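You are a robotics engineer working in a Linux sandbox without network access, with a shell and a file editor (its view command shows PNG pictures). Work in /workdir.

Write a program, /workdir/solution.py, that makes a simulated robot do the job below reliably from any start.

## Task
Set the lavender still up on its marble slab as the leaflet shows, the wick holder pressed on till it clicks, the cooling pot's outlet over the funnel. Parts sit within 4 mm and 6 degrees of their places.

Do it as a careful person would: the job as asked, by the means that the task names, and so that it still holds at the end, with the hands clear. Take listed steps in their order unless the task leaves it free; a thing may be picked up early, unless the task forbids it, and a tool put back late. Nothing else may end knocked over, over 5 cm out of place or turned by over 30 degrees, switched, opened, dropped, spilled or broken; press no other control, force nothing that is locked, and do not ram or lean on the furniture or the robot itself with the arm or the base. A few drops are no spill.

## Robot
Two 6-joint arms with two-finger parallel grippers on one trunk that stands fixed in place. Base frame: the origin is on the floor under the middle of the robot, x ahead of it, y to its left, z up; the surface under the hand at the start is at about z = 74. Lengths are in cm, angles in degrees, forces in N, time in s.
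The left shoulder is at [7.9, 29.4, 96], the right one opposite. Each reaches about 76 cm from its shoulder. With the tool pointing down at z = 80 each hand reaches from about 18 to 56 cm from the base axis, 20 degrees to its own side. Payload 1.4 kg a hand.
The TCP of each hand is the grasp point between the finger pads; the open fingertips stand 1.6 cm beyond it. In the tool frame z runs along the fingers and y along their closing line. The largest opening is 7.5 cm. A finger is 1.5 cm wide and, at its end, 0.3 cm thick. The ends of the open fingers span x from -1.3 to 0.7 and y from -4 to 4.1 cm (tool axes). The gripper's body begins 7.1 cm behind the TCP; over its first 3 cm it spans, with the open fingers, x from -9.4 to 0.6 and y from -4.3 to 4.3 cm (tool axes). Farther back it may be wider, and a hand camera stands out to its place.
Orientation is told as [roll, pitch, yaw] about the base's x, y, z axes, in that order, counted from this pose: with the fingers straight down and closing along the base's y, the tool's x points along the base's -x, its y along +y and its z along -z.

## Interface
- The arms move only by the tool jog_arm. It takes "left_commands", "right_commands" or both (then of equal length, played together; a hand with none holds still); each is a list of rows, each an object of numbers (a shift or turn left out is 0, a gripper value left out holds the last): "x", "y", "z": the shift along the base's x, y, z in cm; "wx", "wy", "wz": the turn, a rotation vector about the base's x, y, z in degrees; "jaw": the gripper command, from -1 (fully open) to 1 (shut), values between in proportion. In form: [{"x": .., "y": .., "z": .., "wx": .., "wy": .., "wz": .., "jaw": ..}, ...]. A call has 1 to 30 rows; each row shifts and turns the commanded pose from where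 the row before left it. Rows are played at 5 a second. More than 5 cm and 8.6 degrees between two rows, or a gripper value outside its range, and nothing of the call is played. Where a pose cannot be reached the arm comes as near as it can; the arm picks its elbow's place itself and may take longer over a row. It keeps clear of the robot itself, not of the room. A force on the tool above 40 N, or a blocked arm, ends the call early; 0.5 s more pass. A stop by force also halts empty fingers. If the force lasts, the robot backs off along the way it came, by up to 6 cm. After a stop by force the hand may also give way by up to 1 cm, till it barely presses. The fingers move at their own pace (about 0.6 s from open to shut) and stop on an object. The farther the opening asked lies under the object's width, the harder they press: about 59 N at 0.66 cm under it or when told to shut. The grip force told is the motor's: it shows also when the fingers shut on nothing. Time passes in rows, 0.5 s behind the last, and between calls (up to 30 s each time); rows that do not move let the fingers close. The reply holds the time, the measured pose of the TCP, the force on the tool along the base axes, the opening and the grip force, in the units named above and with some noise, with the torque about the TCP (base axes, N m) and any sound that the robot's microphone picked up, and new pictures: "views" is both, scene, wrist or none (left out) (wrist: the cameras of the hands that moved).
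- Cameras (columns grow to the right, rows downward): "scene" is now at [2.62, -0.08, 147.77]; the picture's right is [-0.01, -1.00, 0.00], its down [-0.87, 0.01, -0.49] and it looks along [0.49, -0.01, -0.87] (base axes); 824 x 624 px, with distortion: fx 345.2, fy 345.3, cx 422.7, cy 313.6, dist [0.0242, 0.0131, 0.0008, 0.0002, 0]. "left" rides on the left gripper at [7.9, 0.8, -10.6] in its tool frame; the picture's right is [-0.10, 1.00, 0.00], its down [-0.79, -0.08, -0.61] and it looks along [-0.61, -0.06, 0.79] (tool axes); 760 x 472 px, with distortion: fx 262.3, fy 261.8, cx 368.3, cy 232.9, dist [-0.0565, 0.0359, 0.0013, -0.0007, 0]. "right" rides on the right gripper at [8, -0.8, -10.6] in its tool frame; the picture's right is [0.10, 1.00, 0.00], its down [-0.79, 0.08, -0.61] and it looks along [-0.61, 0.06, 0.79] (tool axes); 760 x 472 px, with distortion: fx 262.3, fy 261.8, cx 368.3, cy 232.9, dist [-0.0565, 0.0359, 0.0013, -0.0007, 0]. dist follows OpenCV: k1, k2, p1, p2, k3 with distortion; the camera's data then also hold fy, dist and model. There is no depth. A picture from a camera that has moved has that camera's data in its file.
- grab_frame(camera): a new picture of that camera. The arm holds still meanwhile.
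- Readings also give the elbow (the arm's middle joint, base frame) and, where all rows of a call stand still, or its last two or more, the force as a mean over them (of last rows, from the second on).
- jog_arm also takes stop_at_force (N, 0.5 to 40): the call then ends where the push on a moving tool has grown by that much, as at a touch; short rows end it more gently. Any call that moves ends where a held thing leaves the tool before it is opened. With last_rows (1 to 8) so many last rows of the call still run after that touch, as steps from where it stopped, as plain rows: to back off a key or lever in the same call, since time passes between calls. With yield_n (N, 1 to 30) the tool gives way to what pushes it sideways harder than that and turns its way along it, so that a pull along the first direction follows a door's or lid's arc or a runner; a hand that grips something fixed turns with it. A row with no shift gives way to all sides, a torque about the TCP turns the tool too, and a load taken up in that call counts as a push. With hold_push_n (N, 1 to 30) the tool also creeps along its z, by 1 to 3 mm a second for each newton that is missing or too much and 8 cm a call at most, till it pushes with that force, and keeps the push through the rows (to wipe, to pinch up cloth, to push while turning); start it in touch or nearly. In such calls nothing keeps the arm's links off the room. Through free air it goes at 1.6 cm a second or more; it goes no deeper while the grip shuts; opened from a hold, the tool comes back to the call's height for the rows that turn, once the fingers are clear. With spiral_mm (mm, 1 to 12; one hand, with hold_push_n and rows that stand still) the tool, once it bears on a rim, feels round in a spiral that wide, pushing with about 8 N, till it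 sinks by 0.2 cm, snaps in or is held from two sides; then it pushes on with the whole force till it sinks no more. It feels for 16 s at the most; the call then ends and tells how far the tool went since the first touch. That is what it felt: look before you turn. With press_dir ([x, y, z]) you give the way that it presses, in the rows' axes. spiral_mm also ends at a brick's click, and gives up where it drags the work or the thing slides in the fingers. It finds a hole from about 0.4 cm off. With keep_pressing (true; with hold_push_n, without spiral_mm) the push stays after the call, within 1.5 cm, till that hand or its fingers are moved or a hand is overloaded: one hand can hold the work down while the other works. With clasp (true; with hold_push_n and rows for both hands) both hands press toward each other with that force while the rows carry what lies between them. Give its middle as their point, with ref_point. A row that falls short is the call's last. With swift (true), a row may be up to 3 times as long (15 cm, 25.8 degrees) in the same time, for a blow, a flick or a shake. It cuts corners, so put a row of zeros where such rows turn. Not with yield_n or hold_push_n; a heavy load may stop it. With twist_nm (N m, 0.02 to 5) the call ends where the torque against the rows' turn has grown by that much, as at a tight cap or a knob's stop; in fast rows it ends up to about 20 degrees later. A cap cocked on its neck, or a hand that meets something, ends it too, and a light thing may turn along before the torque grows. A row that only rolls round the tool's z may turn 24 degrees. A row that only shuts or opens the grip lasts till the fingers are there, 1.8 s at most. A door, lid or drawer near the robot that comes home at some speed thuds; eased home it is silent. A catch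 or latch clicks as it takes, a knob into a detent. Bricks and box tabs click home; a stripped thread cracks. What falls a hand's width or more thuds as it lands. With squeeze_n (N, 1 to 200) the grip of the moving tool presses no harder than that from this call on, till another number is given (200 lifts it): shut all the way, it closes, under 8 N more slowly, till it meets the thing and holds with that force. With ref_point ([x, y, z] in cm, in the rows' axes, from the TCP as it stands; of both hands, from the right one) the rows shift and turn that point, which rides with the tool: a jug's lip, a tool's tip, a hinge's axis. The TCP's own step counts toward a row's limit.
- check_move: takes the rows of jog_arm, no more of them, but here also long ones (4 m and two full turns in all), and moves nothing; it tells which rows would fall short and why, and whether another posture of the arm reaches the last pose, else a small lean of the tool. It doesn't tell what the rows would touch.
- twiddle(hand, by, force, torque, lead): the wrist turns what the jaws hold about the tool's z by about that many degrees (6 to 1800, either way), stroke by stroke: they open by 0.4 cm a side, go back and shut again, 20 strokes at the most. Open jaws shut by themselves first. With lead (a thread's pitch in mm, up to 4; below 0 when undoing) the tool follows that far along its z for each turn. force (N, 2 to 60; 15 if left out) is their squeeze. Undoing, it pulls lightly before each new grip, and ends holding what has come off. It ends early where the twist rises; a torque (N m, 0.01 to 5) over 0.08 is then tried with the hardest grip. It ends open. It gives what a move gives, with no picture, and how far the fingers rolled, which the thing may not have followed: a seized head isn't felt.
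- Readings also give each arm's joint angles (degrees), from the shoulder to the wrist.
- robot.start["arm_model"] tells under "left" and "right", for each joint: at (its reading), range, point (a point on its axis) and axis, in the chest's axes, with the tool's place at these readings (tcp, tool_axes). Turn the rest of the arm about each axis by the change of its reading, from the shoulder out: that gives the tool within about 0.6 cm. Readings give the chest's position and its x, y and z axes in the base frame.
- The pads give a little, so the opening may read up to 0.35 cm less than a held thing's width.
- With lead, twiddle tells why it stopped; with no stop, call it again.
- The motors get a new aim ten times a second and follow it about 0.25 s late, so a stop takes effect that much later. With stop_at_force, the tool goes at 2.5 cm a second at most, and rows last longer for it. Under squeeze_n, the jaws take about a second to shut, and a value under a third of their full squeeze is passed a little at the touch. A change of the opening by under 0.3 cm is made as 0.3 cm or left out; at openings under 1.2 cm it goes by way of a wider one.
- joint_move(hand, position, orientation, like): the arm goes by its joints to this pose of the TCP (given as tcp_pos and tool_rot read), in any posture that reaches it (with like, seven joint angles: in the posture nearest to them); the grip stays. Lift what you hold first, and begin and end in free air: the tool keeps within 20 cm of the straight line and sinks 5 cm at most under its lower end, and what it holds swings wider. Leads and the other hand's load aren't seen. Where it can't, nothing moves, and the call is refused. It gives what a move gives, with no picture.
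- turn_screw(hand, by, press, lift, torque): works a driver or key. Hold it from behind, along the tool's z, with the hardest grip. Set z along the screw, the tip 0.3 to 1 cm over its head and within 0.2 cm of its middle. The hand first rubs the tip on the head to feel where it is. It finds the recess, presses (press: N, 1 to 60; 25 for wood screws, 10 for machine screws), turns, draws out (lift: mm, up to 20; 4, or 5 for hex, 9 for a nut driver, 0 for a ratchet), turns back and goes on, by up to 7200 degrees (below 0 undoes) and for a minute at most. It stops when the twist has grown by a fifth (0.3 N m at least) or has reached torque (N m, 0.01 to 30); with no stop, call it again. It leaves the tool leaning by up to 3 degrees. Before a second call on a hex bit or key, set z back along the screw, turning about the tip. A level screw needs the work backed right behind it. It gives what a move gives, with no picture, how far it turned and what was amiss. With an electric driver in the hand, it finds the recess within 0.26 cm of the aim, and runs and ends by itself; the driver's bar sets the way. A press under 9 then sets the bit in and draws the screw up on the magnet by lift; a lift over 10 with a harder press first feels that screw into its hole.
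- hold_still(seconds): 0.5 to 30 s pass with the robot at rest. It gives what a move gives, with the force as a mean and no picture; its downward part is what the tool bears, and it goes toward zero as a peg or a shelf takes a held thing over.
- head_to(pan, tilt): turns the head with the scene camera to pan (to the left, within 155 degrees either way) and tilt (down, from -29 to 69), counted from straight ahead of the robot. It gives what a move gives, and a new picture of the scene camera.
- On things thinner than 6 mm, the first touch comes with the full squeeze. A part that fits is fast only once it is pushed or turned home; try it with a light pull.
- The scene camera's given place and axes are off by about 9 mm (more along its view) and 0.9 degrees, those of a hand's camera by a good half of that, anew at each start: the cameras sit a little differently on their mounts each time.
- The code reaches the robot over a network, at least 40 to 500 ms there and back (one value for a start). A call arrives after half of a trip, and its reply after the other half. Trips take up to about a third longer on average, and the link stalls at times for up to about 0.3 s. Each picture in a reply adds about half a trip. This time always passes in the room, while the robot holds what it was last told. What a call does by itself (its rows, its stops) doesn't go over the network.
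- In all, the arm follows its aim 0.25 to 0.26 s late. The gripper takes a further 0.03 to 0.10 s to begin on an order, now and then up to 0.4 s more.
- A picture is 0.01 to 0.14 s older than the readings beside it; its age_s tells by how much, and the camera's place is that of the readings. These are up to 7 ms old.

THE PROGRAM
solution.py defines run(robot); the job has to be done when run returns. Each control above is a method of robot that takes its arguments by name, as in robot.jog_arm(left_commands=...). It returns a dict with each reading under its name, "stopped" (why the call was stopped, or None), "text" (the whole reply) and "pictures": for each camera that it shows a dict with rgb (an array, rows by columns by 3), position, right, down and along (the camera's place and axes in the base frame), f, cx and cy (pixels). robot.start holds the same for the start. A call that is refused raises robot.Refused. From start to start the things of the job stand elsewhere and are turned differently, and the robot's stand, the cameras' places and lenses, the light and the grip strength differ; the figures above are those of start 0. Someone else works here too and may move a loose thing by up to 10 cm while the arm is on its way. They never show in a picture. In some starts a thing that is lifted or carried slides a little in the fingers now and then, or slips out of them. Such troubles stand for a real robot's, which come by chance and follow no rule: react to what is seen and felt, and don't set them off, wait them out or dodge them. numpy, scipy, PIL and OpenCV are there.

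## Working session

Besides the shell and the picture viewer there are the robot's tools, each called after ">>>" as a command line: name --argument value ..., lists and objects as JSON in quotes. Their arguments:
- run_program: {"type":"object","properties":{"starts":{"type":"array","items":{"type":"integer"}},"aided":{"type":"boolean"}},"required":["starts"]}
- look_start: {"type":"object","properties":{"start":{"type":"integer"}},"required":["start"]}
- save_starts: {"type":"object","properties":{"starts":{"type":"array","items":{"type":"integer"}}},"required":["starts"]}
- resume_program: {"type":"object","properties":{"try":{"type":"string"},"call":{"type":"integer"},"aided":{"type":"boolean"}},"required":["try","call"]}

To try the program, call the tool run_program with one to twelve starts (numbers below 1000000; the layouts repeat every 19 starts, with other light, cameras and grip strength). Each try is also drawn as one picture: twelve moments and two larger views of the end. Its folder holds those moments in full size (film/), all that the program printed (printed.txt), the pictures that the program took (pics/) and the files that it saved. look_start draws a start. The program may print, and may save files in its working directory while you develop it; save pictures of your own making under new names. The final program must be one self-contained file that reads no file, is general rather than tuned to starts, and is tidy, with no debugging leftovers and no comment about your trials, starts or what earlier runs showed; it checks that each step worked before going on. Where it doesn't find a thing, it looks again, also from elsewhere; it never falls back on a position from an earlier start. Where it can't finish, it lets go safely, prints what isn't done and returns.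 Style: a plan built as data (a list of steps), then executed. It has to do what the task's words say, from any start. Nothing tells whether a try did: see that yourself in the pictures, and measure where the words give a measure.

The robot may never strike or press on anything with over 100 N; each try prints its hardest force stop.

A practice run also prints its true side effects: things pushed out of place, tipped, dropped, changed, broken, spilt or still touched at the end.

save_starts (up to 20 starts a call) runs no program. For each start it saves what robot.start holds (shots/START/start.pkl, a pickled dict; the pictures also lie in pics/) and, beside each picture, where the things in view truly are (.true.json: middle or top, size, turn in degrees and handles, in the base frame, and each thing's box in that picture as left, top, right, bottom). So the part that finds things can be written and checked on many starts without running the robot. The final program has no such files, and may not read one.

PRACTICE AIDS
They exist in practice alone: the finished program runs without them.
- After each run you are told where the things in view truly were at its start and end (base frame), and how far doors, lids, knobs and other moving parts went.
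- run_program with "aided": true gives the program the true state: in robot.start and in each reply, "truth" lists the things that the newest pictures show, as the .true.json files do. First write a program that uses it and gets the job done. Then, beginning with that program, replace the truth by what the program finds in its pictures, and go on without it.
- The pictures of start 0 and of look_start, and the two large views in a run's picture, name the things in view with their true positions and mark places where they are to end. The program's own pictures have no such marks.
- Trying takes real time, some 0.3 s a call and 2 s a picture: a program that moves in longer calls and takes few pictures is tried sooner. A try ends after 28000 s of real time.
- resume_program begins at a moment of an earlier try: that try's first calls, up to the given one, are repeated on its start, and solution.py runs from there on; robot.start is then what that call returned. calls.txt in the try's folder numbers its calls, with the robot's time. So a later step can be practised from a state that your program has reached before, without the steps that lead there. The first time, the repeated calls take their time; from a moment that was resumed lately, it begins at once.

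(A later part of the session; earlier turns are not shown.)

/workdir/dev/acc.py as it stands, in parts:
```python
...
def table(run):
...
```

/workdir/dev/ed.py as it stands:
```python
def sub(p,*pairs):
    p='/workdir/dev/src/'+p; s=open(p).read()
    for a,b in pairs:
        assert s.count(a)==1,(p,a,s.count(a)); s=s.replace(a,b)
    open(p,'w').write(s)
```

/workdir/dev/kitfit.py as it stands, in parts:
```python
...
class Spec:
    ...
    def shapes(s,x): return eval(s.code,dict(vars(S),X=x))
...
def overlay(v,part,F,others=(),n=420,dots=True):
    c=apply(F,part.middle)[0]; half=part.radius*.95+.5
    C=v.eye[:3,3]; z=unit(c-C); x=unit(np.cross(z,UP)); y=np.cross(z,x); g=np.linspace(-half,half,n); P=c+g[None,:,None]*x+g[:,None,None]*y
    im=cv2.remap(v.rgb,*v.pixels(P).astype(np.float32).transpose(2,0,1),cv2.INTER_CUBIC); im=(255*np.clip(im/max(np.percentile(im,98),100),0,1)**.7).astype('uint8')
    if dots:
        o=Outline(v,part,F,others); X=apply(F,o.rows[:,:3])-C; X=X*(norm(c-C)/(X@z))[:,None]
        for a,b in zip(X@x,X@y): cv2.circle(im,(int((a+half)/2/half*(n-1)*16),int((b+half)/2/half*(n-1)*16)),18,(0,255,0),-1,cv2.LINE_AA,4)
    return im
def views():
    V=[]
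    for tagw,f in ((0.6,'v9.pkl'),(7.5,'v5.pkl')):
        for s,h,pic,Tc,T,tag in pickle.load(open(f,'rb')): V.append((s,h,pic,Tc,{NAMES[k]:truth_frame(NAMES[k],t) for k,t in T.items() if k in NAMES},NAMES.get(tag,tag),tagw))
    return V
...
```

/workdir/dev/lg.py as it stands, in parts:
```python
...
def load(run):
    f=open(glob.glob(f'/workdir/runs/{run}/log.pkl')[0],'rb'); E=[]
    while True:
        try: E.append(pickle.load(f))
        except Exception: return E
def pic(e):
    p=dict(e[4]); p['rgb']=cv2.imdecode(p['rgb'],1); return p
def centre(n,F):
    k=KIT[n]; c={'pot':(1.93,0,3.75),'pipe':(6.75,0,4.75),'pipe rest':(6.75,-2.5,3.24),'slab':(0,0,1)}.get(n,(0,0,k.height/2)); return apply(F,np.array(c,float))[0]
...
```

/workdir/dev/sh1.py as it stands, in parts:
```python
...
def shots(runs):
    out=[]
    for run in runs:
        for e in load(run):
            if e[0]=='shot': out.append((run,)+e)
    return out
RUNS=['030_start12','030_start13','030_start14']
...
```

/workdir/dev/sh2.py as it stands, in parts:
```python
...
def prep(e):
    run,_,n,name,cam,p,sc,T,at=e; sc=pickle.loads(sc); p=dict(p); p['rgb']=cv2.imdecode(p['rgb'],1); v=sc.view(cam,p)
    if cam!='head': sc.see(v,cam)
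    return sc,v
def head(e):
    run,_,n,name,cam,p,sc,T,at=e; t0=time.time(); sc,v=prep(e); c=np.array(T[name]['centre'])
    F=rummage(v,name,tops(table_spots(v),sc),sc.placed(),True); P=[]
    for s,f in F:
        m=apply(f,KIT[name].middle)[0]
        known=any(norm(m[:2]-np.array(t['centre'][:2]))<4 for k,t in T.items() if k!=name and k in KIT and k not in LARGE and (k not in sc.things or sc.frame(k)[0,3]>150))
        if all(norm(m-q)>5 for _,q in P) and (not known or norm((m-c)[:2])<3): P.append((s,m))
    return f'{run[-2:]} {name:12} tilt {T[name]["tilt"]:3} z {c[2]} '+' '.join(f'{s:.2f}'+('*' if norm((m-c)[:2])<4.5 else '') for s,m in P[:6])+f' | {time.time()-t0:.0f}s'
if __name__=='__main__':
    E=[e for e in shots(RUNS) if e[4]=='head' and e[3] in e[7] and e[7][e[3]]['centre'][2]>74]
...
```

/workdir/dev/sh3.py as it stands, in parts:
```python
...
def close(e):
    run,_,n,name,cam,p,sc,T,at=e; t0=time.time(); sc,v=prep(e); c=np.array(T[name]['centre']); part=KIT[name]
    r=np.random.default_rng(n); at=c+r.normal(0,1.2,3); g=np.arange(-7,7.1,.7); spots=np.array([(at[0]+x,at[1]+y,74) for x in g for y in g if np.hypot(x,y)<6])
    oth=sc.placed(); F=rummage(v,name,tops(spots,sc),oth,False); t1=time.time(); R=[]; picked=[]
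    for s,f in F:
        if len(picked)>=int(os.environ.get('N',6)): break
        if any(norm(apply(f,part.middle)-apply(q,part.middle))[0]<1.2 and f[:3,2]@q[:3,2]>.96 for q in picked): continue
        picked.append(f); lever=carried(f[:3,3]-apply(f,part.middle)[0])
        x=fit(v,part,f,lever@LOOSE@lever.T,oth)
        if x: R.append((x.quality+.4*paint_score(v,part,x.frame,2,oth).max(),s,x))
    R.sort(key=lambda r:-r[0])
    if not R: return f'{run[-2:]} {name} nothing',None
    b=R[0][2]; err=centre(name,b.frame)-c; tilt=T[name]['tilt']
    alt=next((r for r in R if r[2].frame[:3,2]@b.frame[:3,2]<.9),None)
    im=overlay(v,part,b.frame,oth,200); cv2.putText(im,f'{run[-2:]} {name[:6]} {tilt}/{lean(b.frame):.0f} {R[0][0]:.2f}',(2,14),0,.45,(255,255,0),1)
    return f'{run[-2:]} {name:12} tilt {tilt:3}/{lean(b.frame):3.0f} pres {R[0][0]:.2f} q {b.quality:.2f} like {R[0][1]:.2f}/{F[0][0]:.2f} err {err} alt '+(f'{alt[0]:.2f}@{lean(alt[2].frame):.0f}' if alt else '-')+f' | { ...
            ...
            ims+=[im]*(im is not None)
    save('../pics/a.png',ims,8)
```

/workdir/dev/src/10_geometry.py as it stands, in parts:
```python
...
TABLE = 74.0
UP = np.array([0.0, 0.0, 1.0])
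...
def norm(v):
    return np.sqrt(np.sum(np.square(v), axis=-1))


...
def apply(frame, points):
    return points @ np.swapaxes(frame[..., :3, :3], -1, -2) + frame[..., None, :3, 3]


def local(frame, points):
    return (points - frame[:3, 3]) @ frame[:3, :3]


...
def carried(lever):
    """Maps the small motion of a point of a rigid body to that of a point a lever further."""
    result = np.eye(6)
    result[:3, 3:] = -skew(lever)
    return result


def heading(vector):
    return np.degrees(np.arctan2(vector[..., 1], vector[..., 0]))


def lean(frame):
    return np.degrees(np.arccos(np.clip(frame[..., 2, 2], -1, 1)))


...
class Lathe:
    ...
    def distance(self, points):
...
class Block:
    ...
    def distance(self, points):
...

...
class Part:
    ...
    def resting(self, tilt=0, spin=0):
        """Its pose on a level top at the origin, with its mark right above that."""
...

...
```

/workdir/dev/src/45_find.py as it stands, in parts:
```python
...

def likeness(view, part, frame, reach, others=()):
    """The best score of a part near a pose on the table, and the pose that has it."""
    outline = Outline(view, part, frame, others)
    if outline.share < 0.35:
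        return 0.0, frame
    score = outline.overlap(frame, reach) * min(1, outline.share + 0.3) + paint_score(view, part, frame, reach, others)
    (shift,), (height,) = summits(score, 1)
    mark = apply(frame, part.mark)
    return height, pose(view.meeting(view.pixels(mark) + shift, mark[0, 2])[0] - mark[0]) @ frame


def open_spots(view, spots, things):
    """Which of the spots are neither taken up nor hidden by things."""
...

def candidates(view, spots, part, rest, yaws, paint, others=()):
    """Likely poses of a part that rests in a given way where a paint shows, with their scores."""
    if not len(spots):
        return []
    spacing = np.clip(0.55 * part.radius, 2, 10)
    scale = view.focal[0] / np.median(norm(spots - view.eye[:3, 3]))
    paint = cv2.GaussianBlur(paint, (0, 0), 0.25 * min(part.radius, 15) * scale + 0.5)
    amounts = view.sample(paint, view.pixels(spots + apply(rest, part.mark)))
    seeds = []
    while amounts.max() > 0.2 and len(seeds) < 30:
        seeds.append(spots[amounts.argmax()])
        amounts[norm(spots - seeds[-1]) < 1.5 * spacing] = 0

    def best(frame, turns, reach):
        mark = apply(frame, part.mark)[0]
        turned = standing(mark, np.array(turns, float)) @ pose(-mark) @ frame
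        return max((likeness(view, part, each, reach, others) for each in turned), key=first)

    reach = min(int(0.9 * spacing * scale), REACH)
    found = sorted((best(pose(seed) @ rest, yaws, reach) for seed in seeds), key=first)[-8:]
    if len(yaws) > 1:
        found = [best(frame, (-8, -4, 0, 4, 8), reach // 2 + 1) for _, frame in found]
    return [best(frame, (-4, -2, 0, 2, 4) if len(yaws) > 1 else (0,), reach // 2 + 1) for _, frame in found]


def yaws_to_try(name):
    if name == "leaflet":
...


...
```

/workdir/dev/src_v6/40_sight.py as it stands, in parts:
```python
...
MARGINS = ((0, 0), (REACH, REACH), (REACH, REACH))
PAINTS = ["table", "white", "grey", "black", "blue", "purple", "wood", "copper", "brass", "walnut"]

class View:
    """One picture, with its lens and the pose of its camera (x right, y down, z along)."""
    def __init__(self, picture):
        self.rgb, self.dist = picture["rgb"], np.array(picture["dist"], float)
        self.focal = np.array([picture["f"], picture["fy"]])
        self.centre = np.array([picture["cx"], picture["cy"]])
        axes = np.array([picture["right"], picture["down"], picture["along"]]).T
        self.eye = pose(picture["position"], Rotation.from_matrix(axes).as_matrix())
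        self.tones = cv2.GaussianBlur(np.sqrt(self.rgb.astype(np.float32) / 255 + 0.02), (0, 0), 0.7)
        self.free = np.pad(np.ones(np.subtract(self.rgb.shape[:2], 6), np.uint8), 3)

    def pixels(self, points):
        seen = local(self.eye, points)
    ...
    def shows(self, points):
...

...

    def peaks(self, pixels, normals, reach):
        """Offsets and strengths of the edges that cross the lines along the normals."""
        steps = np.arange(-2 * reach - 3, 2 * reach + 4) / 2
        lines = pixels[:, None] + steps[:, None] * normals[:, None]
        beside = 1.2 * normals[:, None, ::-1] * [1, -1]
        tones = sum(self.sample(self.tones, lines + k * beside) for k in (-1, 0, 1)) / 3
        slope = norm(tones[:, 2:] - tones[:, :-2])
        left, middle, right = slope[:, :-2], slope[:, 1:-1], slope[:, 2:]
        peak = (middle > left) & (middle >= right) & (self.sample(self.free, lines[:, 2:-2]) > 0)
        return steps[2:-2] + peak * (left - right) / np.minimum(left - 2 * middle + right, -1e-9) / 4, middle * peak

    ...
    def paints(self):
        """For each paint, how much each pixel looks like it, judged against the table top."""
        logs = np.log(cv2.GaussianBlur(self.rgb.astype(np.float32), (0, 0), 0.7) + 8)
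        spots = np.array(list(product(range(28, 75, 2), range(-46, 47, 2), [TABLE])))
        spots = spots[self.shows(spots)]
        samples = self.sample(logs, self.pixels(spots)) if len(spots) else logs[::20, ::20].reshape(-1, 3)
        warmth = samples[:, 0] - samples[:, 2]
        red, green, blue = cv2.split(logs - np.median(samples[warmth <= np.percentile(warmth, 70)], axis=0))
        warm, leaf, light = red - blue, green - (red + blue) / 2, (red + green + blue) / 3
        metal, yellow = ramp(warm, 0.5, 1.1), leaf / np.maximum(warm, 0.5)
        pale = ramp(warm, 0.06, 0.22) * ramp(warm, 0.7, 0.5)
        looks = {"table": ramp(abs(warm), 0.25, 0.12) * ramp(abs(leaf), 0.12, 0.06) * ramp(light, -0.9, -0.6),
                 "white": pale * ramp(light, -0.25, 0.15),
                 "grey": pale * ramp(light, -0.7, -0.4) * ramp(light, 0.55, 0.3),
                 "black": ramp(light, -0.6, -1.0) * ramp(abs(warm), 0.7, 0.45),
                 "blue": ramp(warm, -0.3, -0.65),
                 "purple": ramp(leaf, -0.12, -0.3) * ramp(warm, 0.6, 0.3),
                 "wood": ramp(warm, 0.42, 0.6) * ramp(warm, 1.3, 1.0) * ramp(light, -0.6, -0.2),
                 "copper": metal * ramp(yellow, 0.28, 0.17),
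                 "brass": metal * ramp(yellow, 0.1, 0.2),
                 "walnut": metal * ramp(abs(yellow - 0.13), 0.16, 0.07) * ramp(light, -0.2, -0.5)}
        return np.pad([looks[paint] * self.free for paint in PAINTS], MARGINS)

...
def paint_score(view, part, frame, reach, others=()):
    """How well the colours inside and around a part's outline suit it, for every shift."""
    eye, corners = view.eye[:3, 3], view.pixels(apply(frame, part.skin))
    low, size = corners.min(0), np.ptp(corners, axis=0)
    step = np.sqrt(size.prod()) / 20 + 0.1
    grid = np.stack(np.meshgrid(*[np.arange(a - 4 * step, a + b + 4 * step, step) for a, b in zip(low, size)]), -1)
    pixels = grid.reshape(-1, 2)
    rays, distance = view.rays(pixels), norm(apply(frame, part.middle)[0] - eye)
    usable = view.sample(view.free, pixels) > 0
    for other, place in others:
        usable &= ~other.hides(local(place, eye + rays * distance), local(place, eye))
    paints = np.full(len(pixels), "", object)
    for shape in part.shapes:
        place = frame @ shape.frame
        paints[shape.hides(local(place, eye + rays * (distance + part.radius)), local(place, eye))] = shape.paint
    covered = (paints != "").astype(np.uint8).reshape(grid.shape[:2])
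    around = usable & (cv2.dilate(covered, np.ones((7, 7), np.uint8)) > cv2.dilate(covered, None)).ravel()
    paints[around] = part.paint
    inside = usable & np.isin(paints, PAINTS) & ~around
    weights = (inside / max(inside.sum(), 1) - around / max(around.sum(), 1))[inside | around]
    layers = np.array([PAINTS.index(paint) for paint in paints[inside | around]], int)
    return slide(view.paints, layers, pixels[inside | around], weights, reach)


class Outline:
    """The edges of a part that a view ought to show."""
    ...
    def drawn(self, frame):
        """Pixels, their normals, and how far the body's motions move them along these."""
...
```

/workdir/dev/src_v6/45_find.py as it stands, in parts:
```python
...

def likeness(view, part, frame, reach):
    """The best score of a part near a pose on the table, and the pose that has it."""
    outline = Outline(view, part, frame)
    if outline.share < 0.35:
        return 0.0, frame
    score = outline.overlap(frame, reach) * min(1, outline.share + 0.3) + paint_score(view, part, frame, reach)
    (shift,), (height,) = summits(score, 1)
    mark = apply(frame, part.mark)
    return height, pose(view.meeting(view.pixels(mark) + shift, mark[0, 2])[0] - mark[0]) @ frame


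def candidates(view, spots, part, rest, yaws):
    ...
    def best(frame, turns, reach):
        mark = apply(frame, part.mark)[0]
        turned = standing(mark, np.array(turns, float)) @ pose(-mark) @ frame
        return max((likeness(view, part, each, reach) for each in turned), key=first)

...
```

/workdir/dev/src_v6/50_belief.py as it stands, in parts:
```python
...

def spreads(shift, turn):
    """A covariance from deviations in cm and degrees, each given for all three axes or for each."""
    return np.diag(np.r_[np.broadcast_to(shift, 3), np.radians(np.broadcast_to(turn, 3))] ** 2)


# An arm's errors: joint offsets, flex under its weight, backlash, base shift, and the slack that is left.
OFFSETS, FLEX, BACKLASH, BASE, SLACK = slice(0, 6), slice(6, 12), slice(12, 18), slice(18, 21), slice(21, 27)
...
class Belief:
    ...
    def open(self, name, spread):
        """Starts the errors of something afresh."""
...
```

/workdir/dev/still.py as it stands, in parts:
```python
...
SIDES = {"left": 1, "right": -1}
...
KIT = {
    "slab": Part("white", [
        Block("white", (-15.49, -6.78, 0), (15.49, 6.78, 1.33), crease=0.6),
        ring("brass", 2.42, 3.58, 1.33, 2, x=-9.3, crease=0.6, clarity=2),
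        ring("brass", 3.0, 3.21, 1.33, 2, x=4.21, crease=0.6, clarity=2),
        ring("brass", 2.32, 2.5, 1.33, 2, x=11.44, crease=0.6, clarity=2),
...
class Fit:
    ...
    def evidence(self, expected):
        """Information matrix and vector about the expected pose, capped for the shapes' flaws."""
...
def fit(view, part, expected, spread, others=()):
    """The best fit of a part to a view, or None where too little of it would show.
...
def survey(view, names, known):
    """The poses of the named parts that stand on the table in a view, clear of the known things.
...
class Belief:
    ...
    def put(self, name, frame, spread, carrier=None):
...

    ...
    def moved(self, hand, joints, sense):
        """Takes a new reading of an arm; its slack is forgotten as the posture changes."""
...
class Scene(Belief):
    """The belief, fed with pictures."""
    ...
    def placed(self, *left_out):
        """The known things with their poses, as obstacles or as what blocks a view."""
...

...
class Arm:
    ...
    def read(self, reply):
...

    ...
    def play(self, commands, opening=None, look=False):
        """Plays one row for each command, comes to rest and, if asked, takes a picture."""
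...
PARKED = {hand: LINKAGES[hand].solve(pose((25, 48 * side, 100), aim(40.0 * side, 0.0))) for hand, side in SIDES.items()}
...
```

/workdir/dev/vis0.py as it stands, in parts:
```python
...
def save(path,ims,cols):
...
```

View /workdir/pics/a.png

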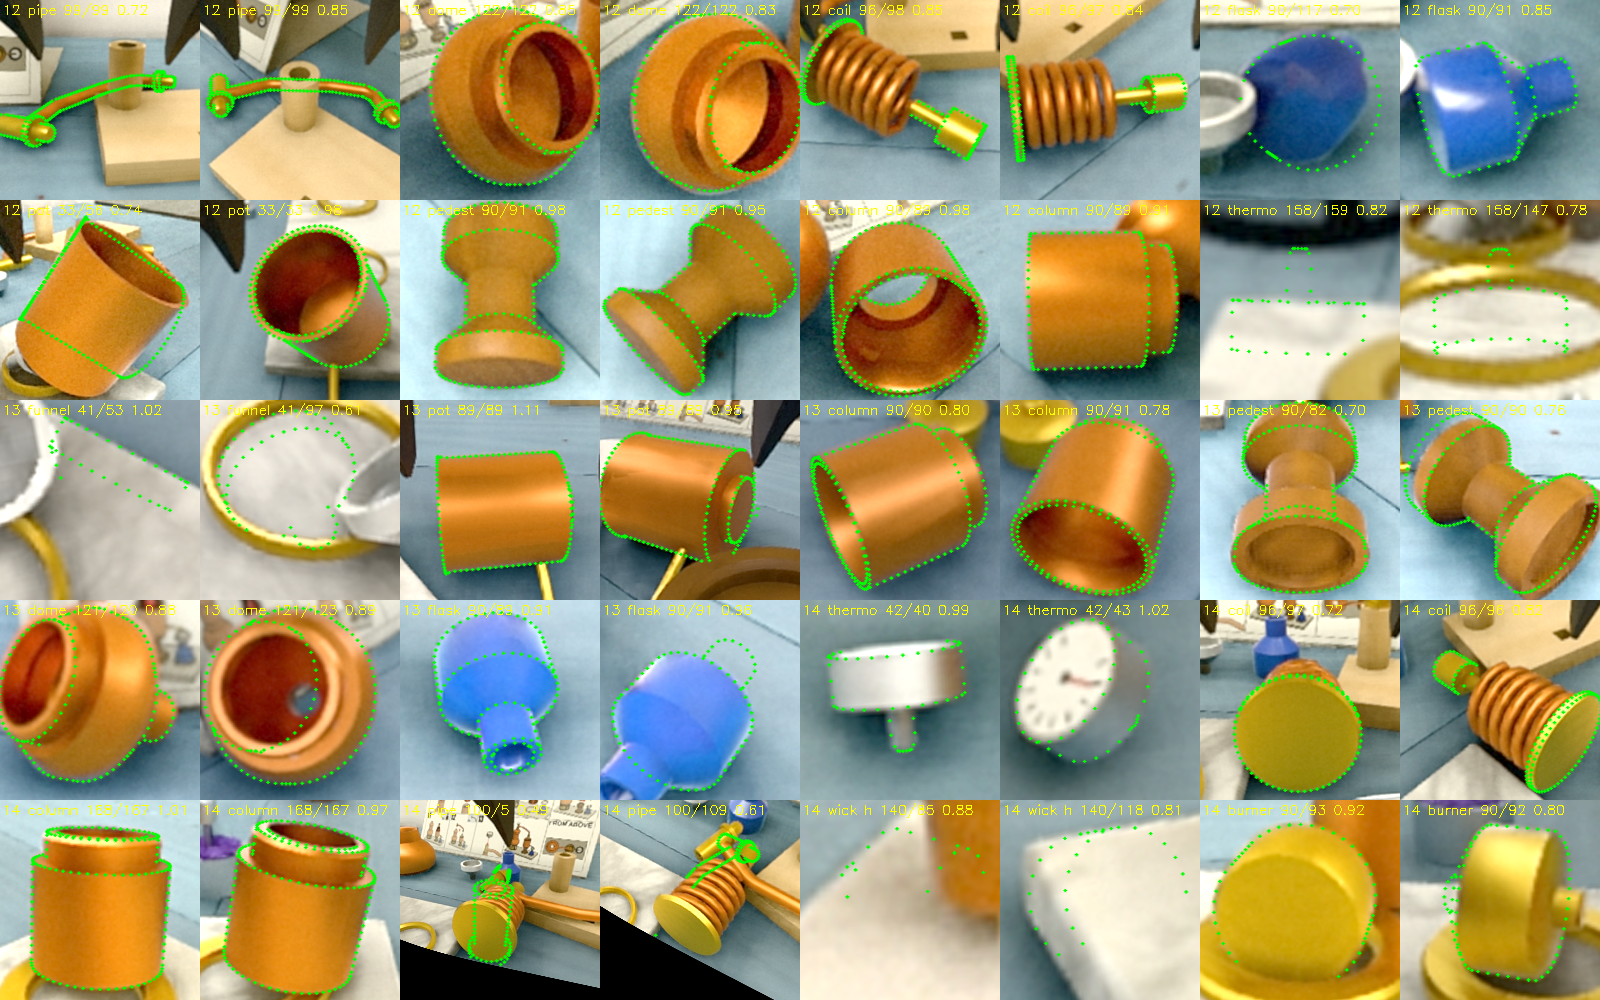

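```bash
cd /workdir/dev; export OMP_NUM_THREADS=1 OPENBLAS_NUM_THREADS=1; python - <<'E'
from ed import sub
sub('45_find.py',
('''def likeness(view, part, frame, reach, others=()):
    """The best score of a part near a pose on the table, and the pose that has it."""
    outline = Outline(view, part, frame, others)
''','''def likeness(view, part, frame, reach):
    """The best score of a part near a pose on the table, and the pose that has it."""
    outline = Outline(view, part, frame)
'''),
("paint_score(view, part, frame, reach, others)\n    (shift","paint_score(view, part, frame, reach)\n    (shift"),
("def candidates(view, spots, part, rest, yaws, paint, others=()):","def candidates(view, spots, part, rest, yaws, paint, count=30):"),
("len(seeds) < 30","len(seeds) < count"),
("likeness(view, part, each, reach, others)","likeness(view, part, each, reach)"))
open('src/47_fallen.py','w').write('''

# ------------------------------------------------------------------- finding parts that have fallen

TILTS = (30, 60, 90, 120, 150, 180)
ROUGHLY = spreads(0.4, 8)
BETWEEN_VIEWS = spreads(0.15, 0.5)


def onto_tops(spots, things):
    """The spots, raised onto the slab or the board of the pipe rest where these cover them."""
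    for part, frame in things:
        if part in (KIT["slab"], KIT["pipe rest"]):
            board = part.shapes[0]
            spots = spots + np.outer(board.distance(local(frame, spots + 0.5 * UP)) < 0, board.high[2] * UP)
    return spots


def can_rest(part, frame, things, play):
    """Whether a part in this pose neither floats nor reaches into anything by more than the play."""
    skin = apply(frame, part.skin)
    gap = min([skin[:, 2].min() - TABLE] + [other.distance(local(place, skin)).min() for other, place in things])
    return -play < gap < play + 0.3


def rummage(view, name, spots, things, paint, tilts=()):
    """Likely poses, the best first, of a part that may stand, lie or lean at these tilts at one of the spots."""
    part, found = KIT[name], []
    spots = onto_tops(spots, things)
    spots = spots[view.shows(spots) & open_spots(view, spots, things)]
    side, spin = part.lying[0]
    for rest in [(0, 0), *part.lying, *((tilt, spin) for tilt in tilts if abs(tilt - side) > 12)]:
        yaws = range(0, 360, 12 if name == "pipe" else 24) if rest[0] % 180 else yaws_to_try(name)
        found += candidates(view, spots, part, part.resting(*rest), yaws, paint, 10)
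    return sorted((each for each in found if can_rest(part, each[1], things, 1.6)), key=first, reverse=True)


def distinct(part, frames):
    """The poses that differ from all before them."""
    kept = []
    for frame in frames:
        if all(norm(apply(frame, part.middle) - apply(other, part.middle)) > 1.2 or frame[:3, 2] @ other[:3, 2] < 0.96
               or (part.period and frame[:3, 0] @ other[:3, 0] < 0.5) for other in kept):
            kept.append(frame)
            yield frame


def recognise(views, name, spots, things):
    """How a part that may have fallen rests among the spots, judged by close views, and how surely."""
    part, tilts = KIT[name], () if name in ("pipe", "trivet") else TILTS
    for view in views:
        view.mask_outlines(things)

    def judged(frame, views):
        lever = carried(frame[:3, 3] - apply(frame, part.middle)[0])
        spread, scores = lever @ ROUGHLY @ lever.T, {}
        for view in views * 2:
            found = fit(view, part, frame, spread, things)
            scores[view] = 0.45
            if found:
                stain = paint_score(view, part, found.frame, 2, things).max()
                scores[view] += (found.quality + 0.4 * stain - 0.45) * min(1, found.outline.share + 0.2)
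                frame, spread = found.frame, np.linalg.inv(np.linalg.inv(spread) + found.evidence(frame)[0]) + BETWEEN_VIEWS
        return np.mean(list(scores.values())) * can_rest(part, frame, things, 0.6) + 0.03 * (lean(frame) < 8), frame

    found = []
    for k, view in enumerate(views):
        paint = np.maximum(view.paint(part.paint), (view.free - view.paint("table")) / 2)
        frames = [frame for _, frame in rummage(view, name, spots, things, paint, tilts)]
        found += [judged(frame, views[k:] + views[:k]) for frame in islice(distinct(part, frames), 10)]
    return sorted(found, key=first, reverse=True)
''')
sub('40_sight.py',('''    def peaks(self''','''    def mask_outlines(self, things):
        """Blots out the edges that known things account for."""
        outlines = [Outline(self, part, frame, things).drawn(frame) for part, frame in things]
        for pixel, normal in (each for pixels, normals, _ in outlines for each in zip(pixels, normals)):
            along = 4 * normal[::-1] * (1, -1)
            cv2.line(self.free, *(tuple(int(round(p)) for p in pixel + k * along) for k in (1, -1)), 0, 3)
        for stale in ("ridges", "paints"):
            vars(self).pop(stale, None)

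    def peaks(self'''))
E
python - <<'E'
import re
s=open('/workdir/dev/src/50_belief.py').read()
a=s.index('def spreads'); b=s.index("# An arm's errors")
blk=s[a:b]; s=s[:a]+s[b:]; open('/workdir/dev/src/50_belief.py','w').write(s)
g=open('/workdir/dev/src/10_geometry.py').read()
g=g.replace('def heading(vector):',blk+'def heading(vector):'); open('/workdir/dev/src/10_geometry.py','w').write(g)
E
./build.sh; cat > sh4.py <<'E'
from sh2 import *
def close(es):
    run,_,n,name,cam,p,sc,T,at=es[0]; t0=time.time(); V=[prep(e) for e in es]; sc=V[-1][0]; V=[v for _,v in V]; c=np.array(T[name]['centre']); part=KIT[name]
    r=np.random.default_rng(n); at=c+r.normal(0,1.2,3); g=np.arange(-7,7.1,.7); spots=np.array([(at[0]+x,at[1]+y,74) for x in g for y in g if np.hypot(x,y)<6])
    oth=sc.placed(name); R=recognise(V,name,spots,oth)
    if not R: return f'{run[-2:]} {name} nothing',[]
    s,b=R[0]; err=centre(name,b)-c; tilt=T[name]['tilt']
    alt=next((r for r in R if r[1][:3,2]@b[:3,2]<.9 or norm(r[1][:3,3]-b[:3,3])>2),None); ims=[]
    for v in V:
        im=overlay(v,part,b,oth,200); cv2.putText(im,f'{run[-2:]} {name[:6]} {tilt}/{lean(b):.0f} {s:.2f}',(2,14),0,.45,(255,255,0),1); ims.append(im)
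    bad=abs(tilt-lean(b))>8 or norm(err[:2])>1.2
    return f'{run[-2:]} {name:12} tilt {tilt:3}/{lean(b):3.0f} {s:.2f} err {err} alt '+(f'{alt[0]:.2f}@{lean(alt[1]):.0f}' if alt else '-')+f' | {time.time()-t0:.0f}s'+' <<<'*int(bad),ims*int(bad or s<.7)
if __name__=='__main__':
    G={}
    for e in shots(RUNS):
        if e[4]!='head' and (len(sys.argv)<2 or e[3].split()[0] in sys.argv): G.setdefault((e[0],e[3]),[]).append(e)
    ims=[]
    with Pool(2) as p:
        for r,im in p.imap(close,G.values()): print(r,flush=True); ims+=im
    if ims: save('../pics/a.png',ims,8)
E
time python sh4.py
```

```text
12 sieve        tilt   0/  0 1.06 err [-0.68  0.43  0.16] alt 0.86@179 | 12s
12 burner       tilt   0/  1 1.00 err [-0.64  0.49 -0.05] alt 0.70@141 | 11s
12 pipe         tilt  99/ 99 0.79 err [ 0.11  0.58 -0.13] alt 0.30@90 | 12s
12 dome         tilt 122/122 0.81 err [-0.23  0.56 -0.09] alt 0.73@118 | 19s
12 trivet       tilt   0/  0 0.89 err [-0.53  0.33  0.01] alt 0.29@87 | 12s
12 coil         tilt  96/ 97 0.85 err [ 0.12  0.29 -0.15] alt 0.49@116 | 11s
12 flask        tilt  90/ 91 0.81 err [-0.05  0.44 -0.1 ] alt 0.68@111 | 11s
12 boiler       tilt   0/  0 0.95 err [-0.39  0.37 -0.01] alt 0.53@119 | 15s
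12 pot          tilt  33/ 34 0.79 err [-1.79  2.19  0.11] alt 0.74@145 | 15s <<<
12 pedestal     tilt  90/ 91 0.97 err [ 0.13  0.37 -0.3 ] alt 0.53@111 | 9s
12 column       tilt  90/ 89 0.97 err [-0.34  0.51 -0.02] alt 0.83@91 | 14s
12 thermometer  tilt 158/ 65 0.48 err [ 0.11  6.82 -0.54] alt 0.47@29 | 11s <<<
13 funnel       tilt  41/141 0.40 err [ 0.64 10.43  0.15] alt 0.34@154 | 16s <<<
13 pot          tilt  89/ 89 1.01 err [3.47 0.62 0.06] alt 0.88@91 | 21s <<<
13 coil         tilt   0/  0 1.02 err [-0.27 -0.24  0.16] alt 0.58@102 | 14s
13 burner       tilt   0/  1 0.98 err [ 0.27 -0.49 -0.21] alt 0.66@117 | 10s
13 column       tilt  90/ 90 0.82 err [ 0.19 -0.21 -0.1 ] alt 0.61@70 | 15s
13 wick holder  tilt   0/  3 0.75 err [-0.25  0.07  0.34] alt 0.69@85 | 6s
13 pedestal     tilt  90/ 90 0.90 err [-0.14 -0.26  0.1 ] alt 0.76@90 | 15s
13 boiler       tilt   0/  1 0.95 err [-0.01 -0.23 -0.02] alt 0.43@91 | 20s
13 dome         tilt 121/122 0.83 err [ 0.07 -0.12  0.04] alt 0.66@124 | 15s
13 flask        tilt  90/ 90 0.90 err [1.95 0.22 0.19] alt 0.88@89 | 12s <<<
13 trivet       tilt   0/  0 0.03 err [-0.14 -0.33 -0.16] alt 0.00@92 | 10s
14 thermometer  tilt  42/ 42 0.98 err [-0.64 -0.21 -0.06] alt 0.78@139 | 8s
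14 coil         tilt  96/ 96 0.74 err [-0.42 -0.28 -0.01] alt 0.40@176 | 17s
14 sieve        tilt   0/  1 0.93 err [-0.16 -0.17  0.03] alt 0.70@178 | 10s
14 column       tilt 168/167 1.00 err [-0.09 -0.37 -0.03] alt 0.65@8 | 12s
14 dome         tilt   0/  1 1.02 err [ 0.81 -0.21  0.13] alt 0.68@127 | 13s
14 pipe         tilt 100/ 18 0.32 err [-5.93 -0.37 -0.46] alt 0.26@105 | 12s <<<
14 pot          tilt   0/  0 1.03 err [-0.4  -0.24 -0.  ] alt 0.76@178 | 22s
14 flask        tilt   0/  2 0.88 err [-0.5  -0.94 -0.09] alt 0.55@62 | 15s
14 wick holder  tilt 140/ 61 0.65 err [ 0.45 -0.67  0.23] alt 0.63@27 | 8s <<<
14 burner       tilt  90/108 0.71 err [-0.16 -0.23  0.02] alt 0.70@94 | 17s <<<
14 trivet       tilt   0/  0 0.96 err [ 0.53 -0.27 -0.12] alt 0.19@97 | 24s
real	4m0.091s
user	7m33.939s
sys	0m3.507s
```

View /workdir/pics/a.png

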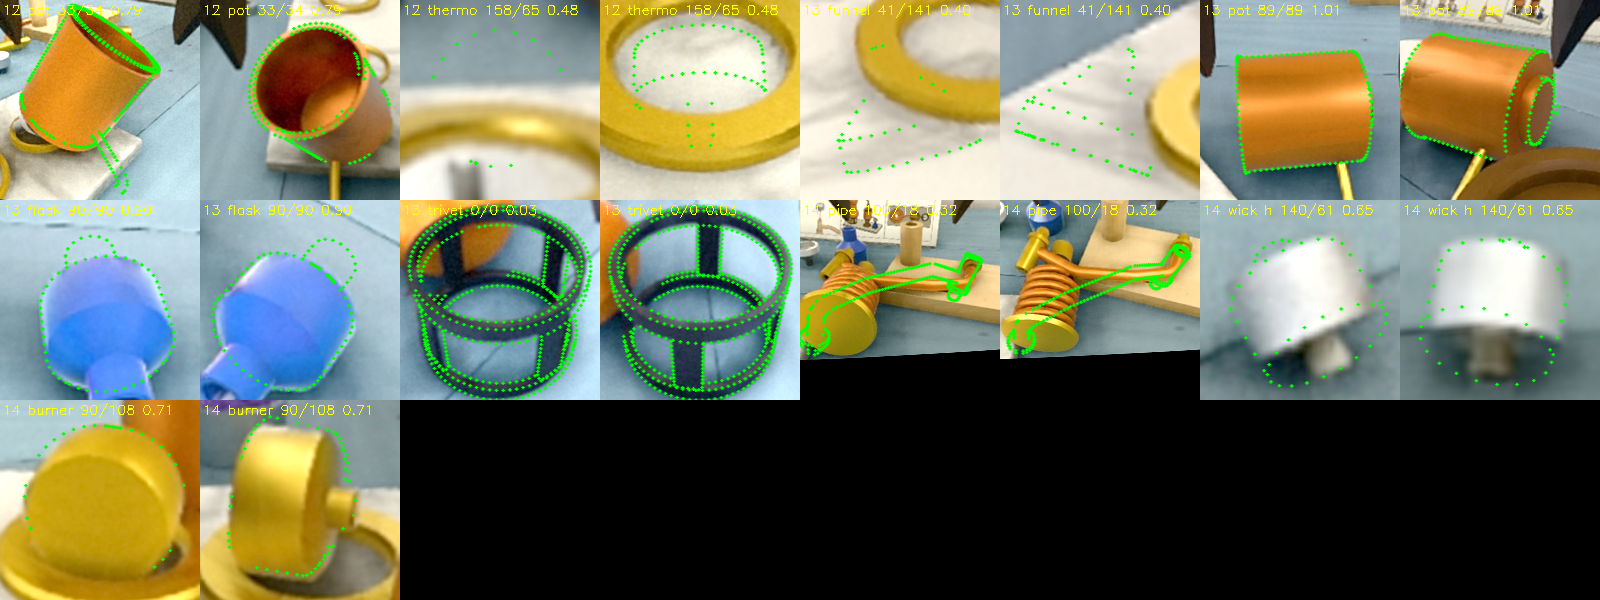

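```bash
cd /workdir/dev; export OMP_NUM_THREADS=1 OPENBLAS_NUM_THREADS=1; ls *.py | tr '\n' ' '; grep -l "survey(" *.py; ls ../shots | wc -l; cat $(grep -l "survey(" t*.py | tail -1) | head -40
```

```text
acc.py bund.py dropper.py ed.py exp1.py exp2.py exp3.py exp4.py exp5.py exp6.py fake.py fb.py feas.py fing.py fr.py fs.py full.py fv.py fz.py heads.py held.py kb.py kb2.py kin0.py kitfit.py kp.py lay.py lens.py lg.py lib0.py lib1.py logger.py miss.py mk5.py mk9.py ov.py rp.py sh1.py sh2.py sh3.py sh4.py side.py sideplan.py stiff.py still.py sv.py sz.py t.py t10.py t11.py t12.py t13.py t14.py t15.py t16.py t17.py t18.py t19.py t2.py t20.py t21.py t22.py t23.py t24.py t25.py t26.py t27.py t28.py t29.py t3.py t30.py t31.py t32.py t33.py t34.py t35.py t36.py t37.py t38.py t39.py t4.py t40.py t41.py t42.py t43.py t44.py t5.py t6.py t7.py t8.py t9.py top.py tr.py v1.py vis0.py fake.py
still.py
t.py
t18.py
t2.py
19
from kitfit import *
import time
from multiprocessing import Pool
def rd(h,r):
    return LINKAGES[h].solve(pose(r[h+'_tcp_pos'],Rotation.from_euler('xyz',r[h+'_tool_rot'],degrees=True).as_matrix()@POINTING_DOWN))
def job(s):
    T,log,sc,_,_=pickle.load(open(f'../runs/006_start{s}/log.pkl','rb')); out=[]
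    W={NAMES[k]:truth_frame(NAMES[k],t) for k,t in T.items() if k in NAMES and k!='leaflet'}
    for e in log:
        for t in e[2]['truth']:
            if t['name'] in NAMES and t['name']!='leaflet': W[NAMES[t['name']]]=truth_frame(NAMES[t['name']],t)
    B=Scene()
    for h,sg in SIDES.items(): B.moved(h,LINKAGES[h].solve(pose([25,48*sg,100],aim(40.*sg,0.))),np.zeros(6))
    B.put('head',View(sc['scene']).eye,spreads((.7,.7,.9),.7)); v=B.view('head',sc['scene']); F=survey(v,[n for n in KIT if n!='pipe'],{})
    for n,f in F.items(): B.add(n,f)
    B.add('pipe',F['pipe rest']@pose(PIPE_AT_REST.seat))
    fits=B.see(v,'head'); out.append('head '+' '.join(f'{n[:3]}{f.quality*100:.0f}/{f.surprise:.0f}' for n,f in fits.items()))
    def rel():
        A=W['slab']@np.linalg.inv(B.frame('slab')); return ' '.join(f'{n[:3]}{norm((A@B.frame(n))[:3,3]-W[n][:3,3])*10:.1f}' for n in B.things if n in W)+f' slab {motion_between(W["slab"],B.frame("slab"))*[1,1,1,57,57,57]}'
    out.append(rel()); k=0
    for i,e in enumerate(log):
        h,pic,r,qc,q=e[:5]; t0=time.time(); k=i%22
        if k>=NP: continue
        for o in SIDES: B.moved(o,rd(o,r),np.sign(qc-q) if o==h else np.zeros(6))
        ff=B.see_fingers(h,pic) if k<3 else None
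        c=h+' camera'; e0=B.frame(c); s0=B.frame('slab'); fits=B.see(B.view(c,pic),c); d=motion_between(np.linalg.inv(s0)@e0,np.linalg.inv(B.frame('slab'))@B.frame(c))
        out.append(f'{h[0]}{k} jump {norm(d[:3]):.2f} {norm(d[3:])*57:.2f} '+(f'fing {ff.quality:.2f}/{ff.surprise:.0f} ' if ff else '')+' '.join(f'{n[:3]}{f.quality*100:.0f}/{f.surprise:.0f}' for n,f in fits.items())+f' {time.time()-t0:.1f}s')
    out.append(rel())
    for h in SIDES: out.append(f'{B.errors[h][:21]} {motion_between(MOUNTS[h],B.frames[h+" camera"])*[1,1,1,57,57,57]}')
    return '\n'.join(out)
NP=int(sys.argv[1])
with Pool(2) as p:
    for r in p.imap(job,[int(a) for a in sys.argv[2:]]): print(r,flush=True)
```

```bash
cd /workdir/dev; export OMP_NUM_THREADS=1 OPENBLAS_NUM_THREADS=1; cat > sr.py <<'E'
"""survey regression on the first head picture of each logged run"""
from lg import *
from multiprocessing import Pool
def one(path):
    f=open(path,'rb')
    try:
        while True:
            e=pickle.load(f)
            if e[0]=='see' and e[3]=='head': break
    except Exception: return None
    if not e[9]: return None
    sc=Scene()
    for h in SIDES: sc.moved(h,PARKED[h],np.zeros(6))
    p=pic(e); sc.put('head',View(p).eye,spreads(.7,.7)); v=sc.view('head',p); F=survey(v,list(KIT),{}); T=e[9]
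    d={n:centre(n,F[n])[:2]-T[n]['centre'][:2] for n in F if n in T and n!='leaflet'}; m=np.median(list(d.values()),0)
    return path.split('/')[-2],[n for n in d if norm(d[n]-m)>2.5],[n for n in T if n not in F]
if __name__=='__main__':
    P={p.split('start')[-1]:p for p in sorted(glob.glob('../runs/0[1-3]*/log.pkl'))}
    with Pool(2) as p: R=[r for r in p.map(one,P.values()) if r]
    print(len(R),[r for r in R if r[1] or r[2]])
E
time python sr.py
python - <<'E'
from ed import sub
sub('40_sight.py',
('"copper", "brass", "walnut"]','"copper", "brass", "walnut", "steel"]'),
('''        return np.pad([looks[paint]''','''        looks["steel"] = 1 - looks["table"]
        return np.pad([looks[paint]'''),
('''    def mask_outlines(self, things):
        """Blots out the edges that known things account for."""
        outlines = [Outline(self, part, frame, things).drawn(frame) for part, frame in things]
''','''    def discount(self, things):
        """Blots out the edges and colours that known things account for; other colours gain from whatever is not table."""
        outlines = [Outline(self, part, frame, things).drawn(frame) for part, frame in things]
        layers = {paint: self.paint(paint) for paint in PAINTS}
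        for part, frame in things:
            hull = cv2.convexHull(np.round(self.pixels(apply(frame, part.skin)).clip(-4000, 4000)).astype(np.int32))
            for paint in (part.paint, "steel", "grey") if self.shows(apply(frame, part.skin)).any() else ():
                cv2.fillConvexPoly(layers[paint], hull, 0)
        for paint in PAINTS[1:]:
            layers[paint][:] = np.maximum(layers[paint], 0.6 * layers["steel"])
'''),
('''        for stale in ("ridges", "paints"):
            vars(self).pop(stale, None)
''','''        vars(self).pop("ridges", None)
'''))
sub('47_fallen.py',('view.mask_outlines(things)','view.discount(things)'),
('found.quality + 0.4 * stain - 0.45','found.quality + 0.8 * stain - 0.45'),
("paint, 10)","paint, 14)"),
("paint = np.maximum(view.paint(part.paint), (view.free - view.paint(\"table\")) / 2)","paint = np.maximum(view.paint(part.paint), (1 - view.paint(\"table\")) / 3)"))
E
./build.sh; python sr.py; python sh4.py
```

```text
18 []
18 [('020_start1', ['wick holder'], []), ('012_start4', ['wick holder'], []), ('027_start42', ['wick holder'], []), ('029_start49', [], ['sieve'])]
12 sieve        tilt   0/  1 1.34 err [-0.57  0.4   0.07] alt 0.88@101 | 16s
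12 burner       tilt   0/  1 1.40 err [-0.64  0.49 -0.05] alt 1.04@141 | 10s
12 pipe         tilt  99/ 99 1.01 err [ 0.33  0.71 -0.03] alt 0.66@100 | 12s
12 dome         tilt 122/122 1.08 err [-0.17  0.62 -0.12] alt 1.01@116 | 24s
12 trivet       tilt   0/  0 1.23 err [-0.53  0.33  0.01] alt 0.35@80 | 21s
12 coil         tilt  96/ 97 1.07 err [ 0.12  0.3  -0.16] alt 0.73@122 | 17s
12 flask        tilt  90/ 91 1.00 err [-0.02  0.48 -0.19] alt 0.81@112 | 14s
12 boiler       tilt   0/  0 1.27 err [-0.38  0.37 -0.01] alt 0.87@120 | 21s
12 pot          tilt  33/ 34 1.07 err [-1.78  2.1   0.07] alt 1.02@145 | 23s <<<
12 pedestal     tilt  90/ 91 1.33 err [ 0.11  0.41 -0.22] alt 0.97@90 | 14s
12 column       tilt  90/ 89 1.16 err [-0.34  0.51 -0.02] alt 1.00@91 | 18s
12 thermometer  tilt 158/159 0.57 err [-0.33  0.33  0.04] alt 0.53@5 | 11s
13 funnel       tilt  41/ 42 0.56 err [-0.04 -0.12  0.  ] alt 0.40@138 | 14s
13 pot          tilt  89/ 89 1.28 err [3.47 0.62 0.06] alt 0.95@35 | 22s <<<
13 coil         tilt   0/  0 1.36 err [-0.27 -0.24  0.16] alt 0.92@95 | 13s
13 burner       tilt   0/  1 1.30 err [ 0.26 -0.48 -0.21] alt 1.03@145 | 8s
13 column       tilt  90/ 90 1.18 err [ 0.19 -0.2  -0.1 ] alt 1.00@95 | 14s
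13 wick holder  tilt   0/  2 0.82 err [-0.18 -0.02  0.24] alt 0.80@84 | 5s
13 pedestal     tilt  90/ 90 1.20 err [-0.14 -0.26  0.1 ] alt 1.03@90 | 15s
13 boiler       tilt   0/  0 1.25 err [ 0.04 -0.23  0.03] alt 0.59@157 | 19s
13 dome         tilt 121/120 1.10 err [ 0.33 -0.12 -0.16] alt 1.04@110 | 18s
13 flask        tilt  90/ 89 1.18 err [-0.33 -0.42  0.21] alt 1.12@90 | 14s
13 trivet       tilt   0/  0 0.03 err [-0.14 -0.33 -0.17] alt 0.00@77 | 14s
14 thermometer  tilt  42/ 41 1.16 err [-0.66 -0.21 -0.04] alt 1.01@140 | 10s
14 coil         tilt  96/ 96 1.00 err [-0.5  -0.32 -0.05] alt 0.53@57 | 17s
14 sieve        tilt   0/  1 1.09 err [-0.18 -0.18  0.04] alt 0.66@64 | 13s
14 column       tilt 168/167 1.36 err [-0.09 -0.37 -0.03] alt 1.06@12 | 14s
14 dome         tilt   0/  1 1.32 err [ 0.75 -0.21 -0.03] alt 0.90@54 | 15s
14 pipe         tilt 100/105 0.56 err [ 0.51  0.12 -1.41] alt 0.51@12 | 12s
14 pot          tilt   0/  0 1.28 err [-0.4  -0.24 -0.  ] alt 0.95@178 | 19s
14 flask        tilt   0/  2 1.22 err [-0.41 -0.87 -0.07] alt 0.84@57 | 15s
14 wick holder  tilt 140/ 61 0.88 err [ 0.47 -0.66  0.22] alt 0.83@87 | 8s <<<
14 burner       tilt  90/ 94 1.06 err [-0.15 -0.45 -0.05] alt 0.91@94 | 13s
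14 trivet       tilt   0/  0 1.25 err [ 0.53 -0.27 -0.12] alt 0.46@87 | 19s
real	1m7.705s
user	2m11.054s
sys	0m0.781s
```

```bash
cd /workdir/dev; export OMP_NUM_THREADS=1 OPENBLAS_NUM_THREADS=1; python - <<'E'
from ed import sub
sub('40_sight.py',
("        self.free = np.pad(np.ones(np.subtract(self.rgb.shape[:2], 6), np.uint8), 3)\n","        self.free = np.pad(np.ones(np.subtract(self.rgb.shape[:2], 6), np.uint8), 3)\n        self.palette = PAINTS[:-1]\n"),
("np.isin(paints, PAINTS)","np.isin(paints, view.palette)"),
("        layers = {paint: self.paint(paint) for paint in PAINTS}\n","        layers, self.palette = {paint: self.paint(paint) for paint in PAINTS}, PAINTS\n"))
E
./build.sh; cat > sh5.py <<'E'
from sh2 import *
es=[e for e in shots(RUNS) if e[4]!='head' and e[0][-2:]==sys.argv[1] and e[3].startswith(sys.argv[2])]
run,_,n,name,cam,p,sc,T,at=es[0]; V=[prep(e) for e in es]; sc=V[-1][0]; V=[v for _,v in V]; c=np.array(T[name]['centre']); part=KIT[name]
g=np.arange(-7,7.1,.7); spots=np.array([(c[0]+x,c[1]+y,74) for x in g for y in g if np.hypot(x,y)<6]); oth=sc.placed(name); R=recognise(V,name,spots,oth); ims=[[],[]]
for s,f in R[:8]:
    for k,v in enumerate(V):
        x=fit(v,part,f,spreads(.05,.5),oth); im=overlay(v,part,f,oth,200); cv2.putText(im,f'{lean(f):.0f} {s:.2f} q{x.quality if x else 0:.2f} p{paint_score(v,part,f,2,oth).max():.2f}',(2,14),0,.45,(255,255,0),1); ims[k].append(im)
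save('../pics/a.png',ims[0]+ims[1],8)
E
python sh5.py 14 wick
```

```text
(no output)
```

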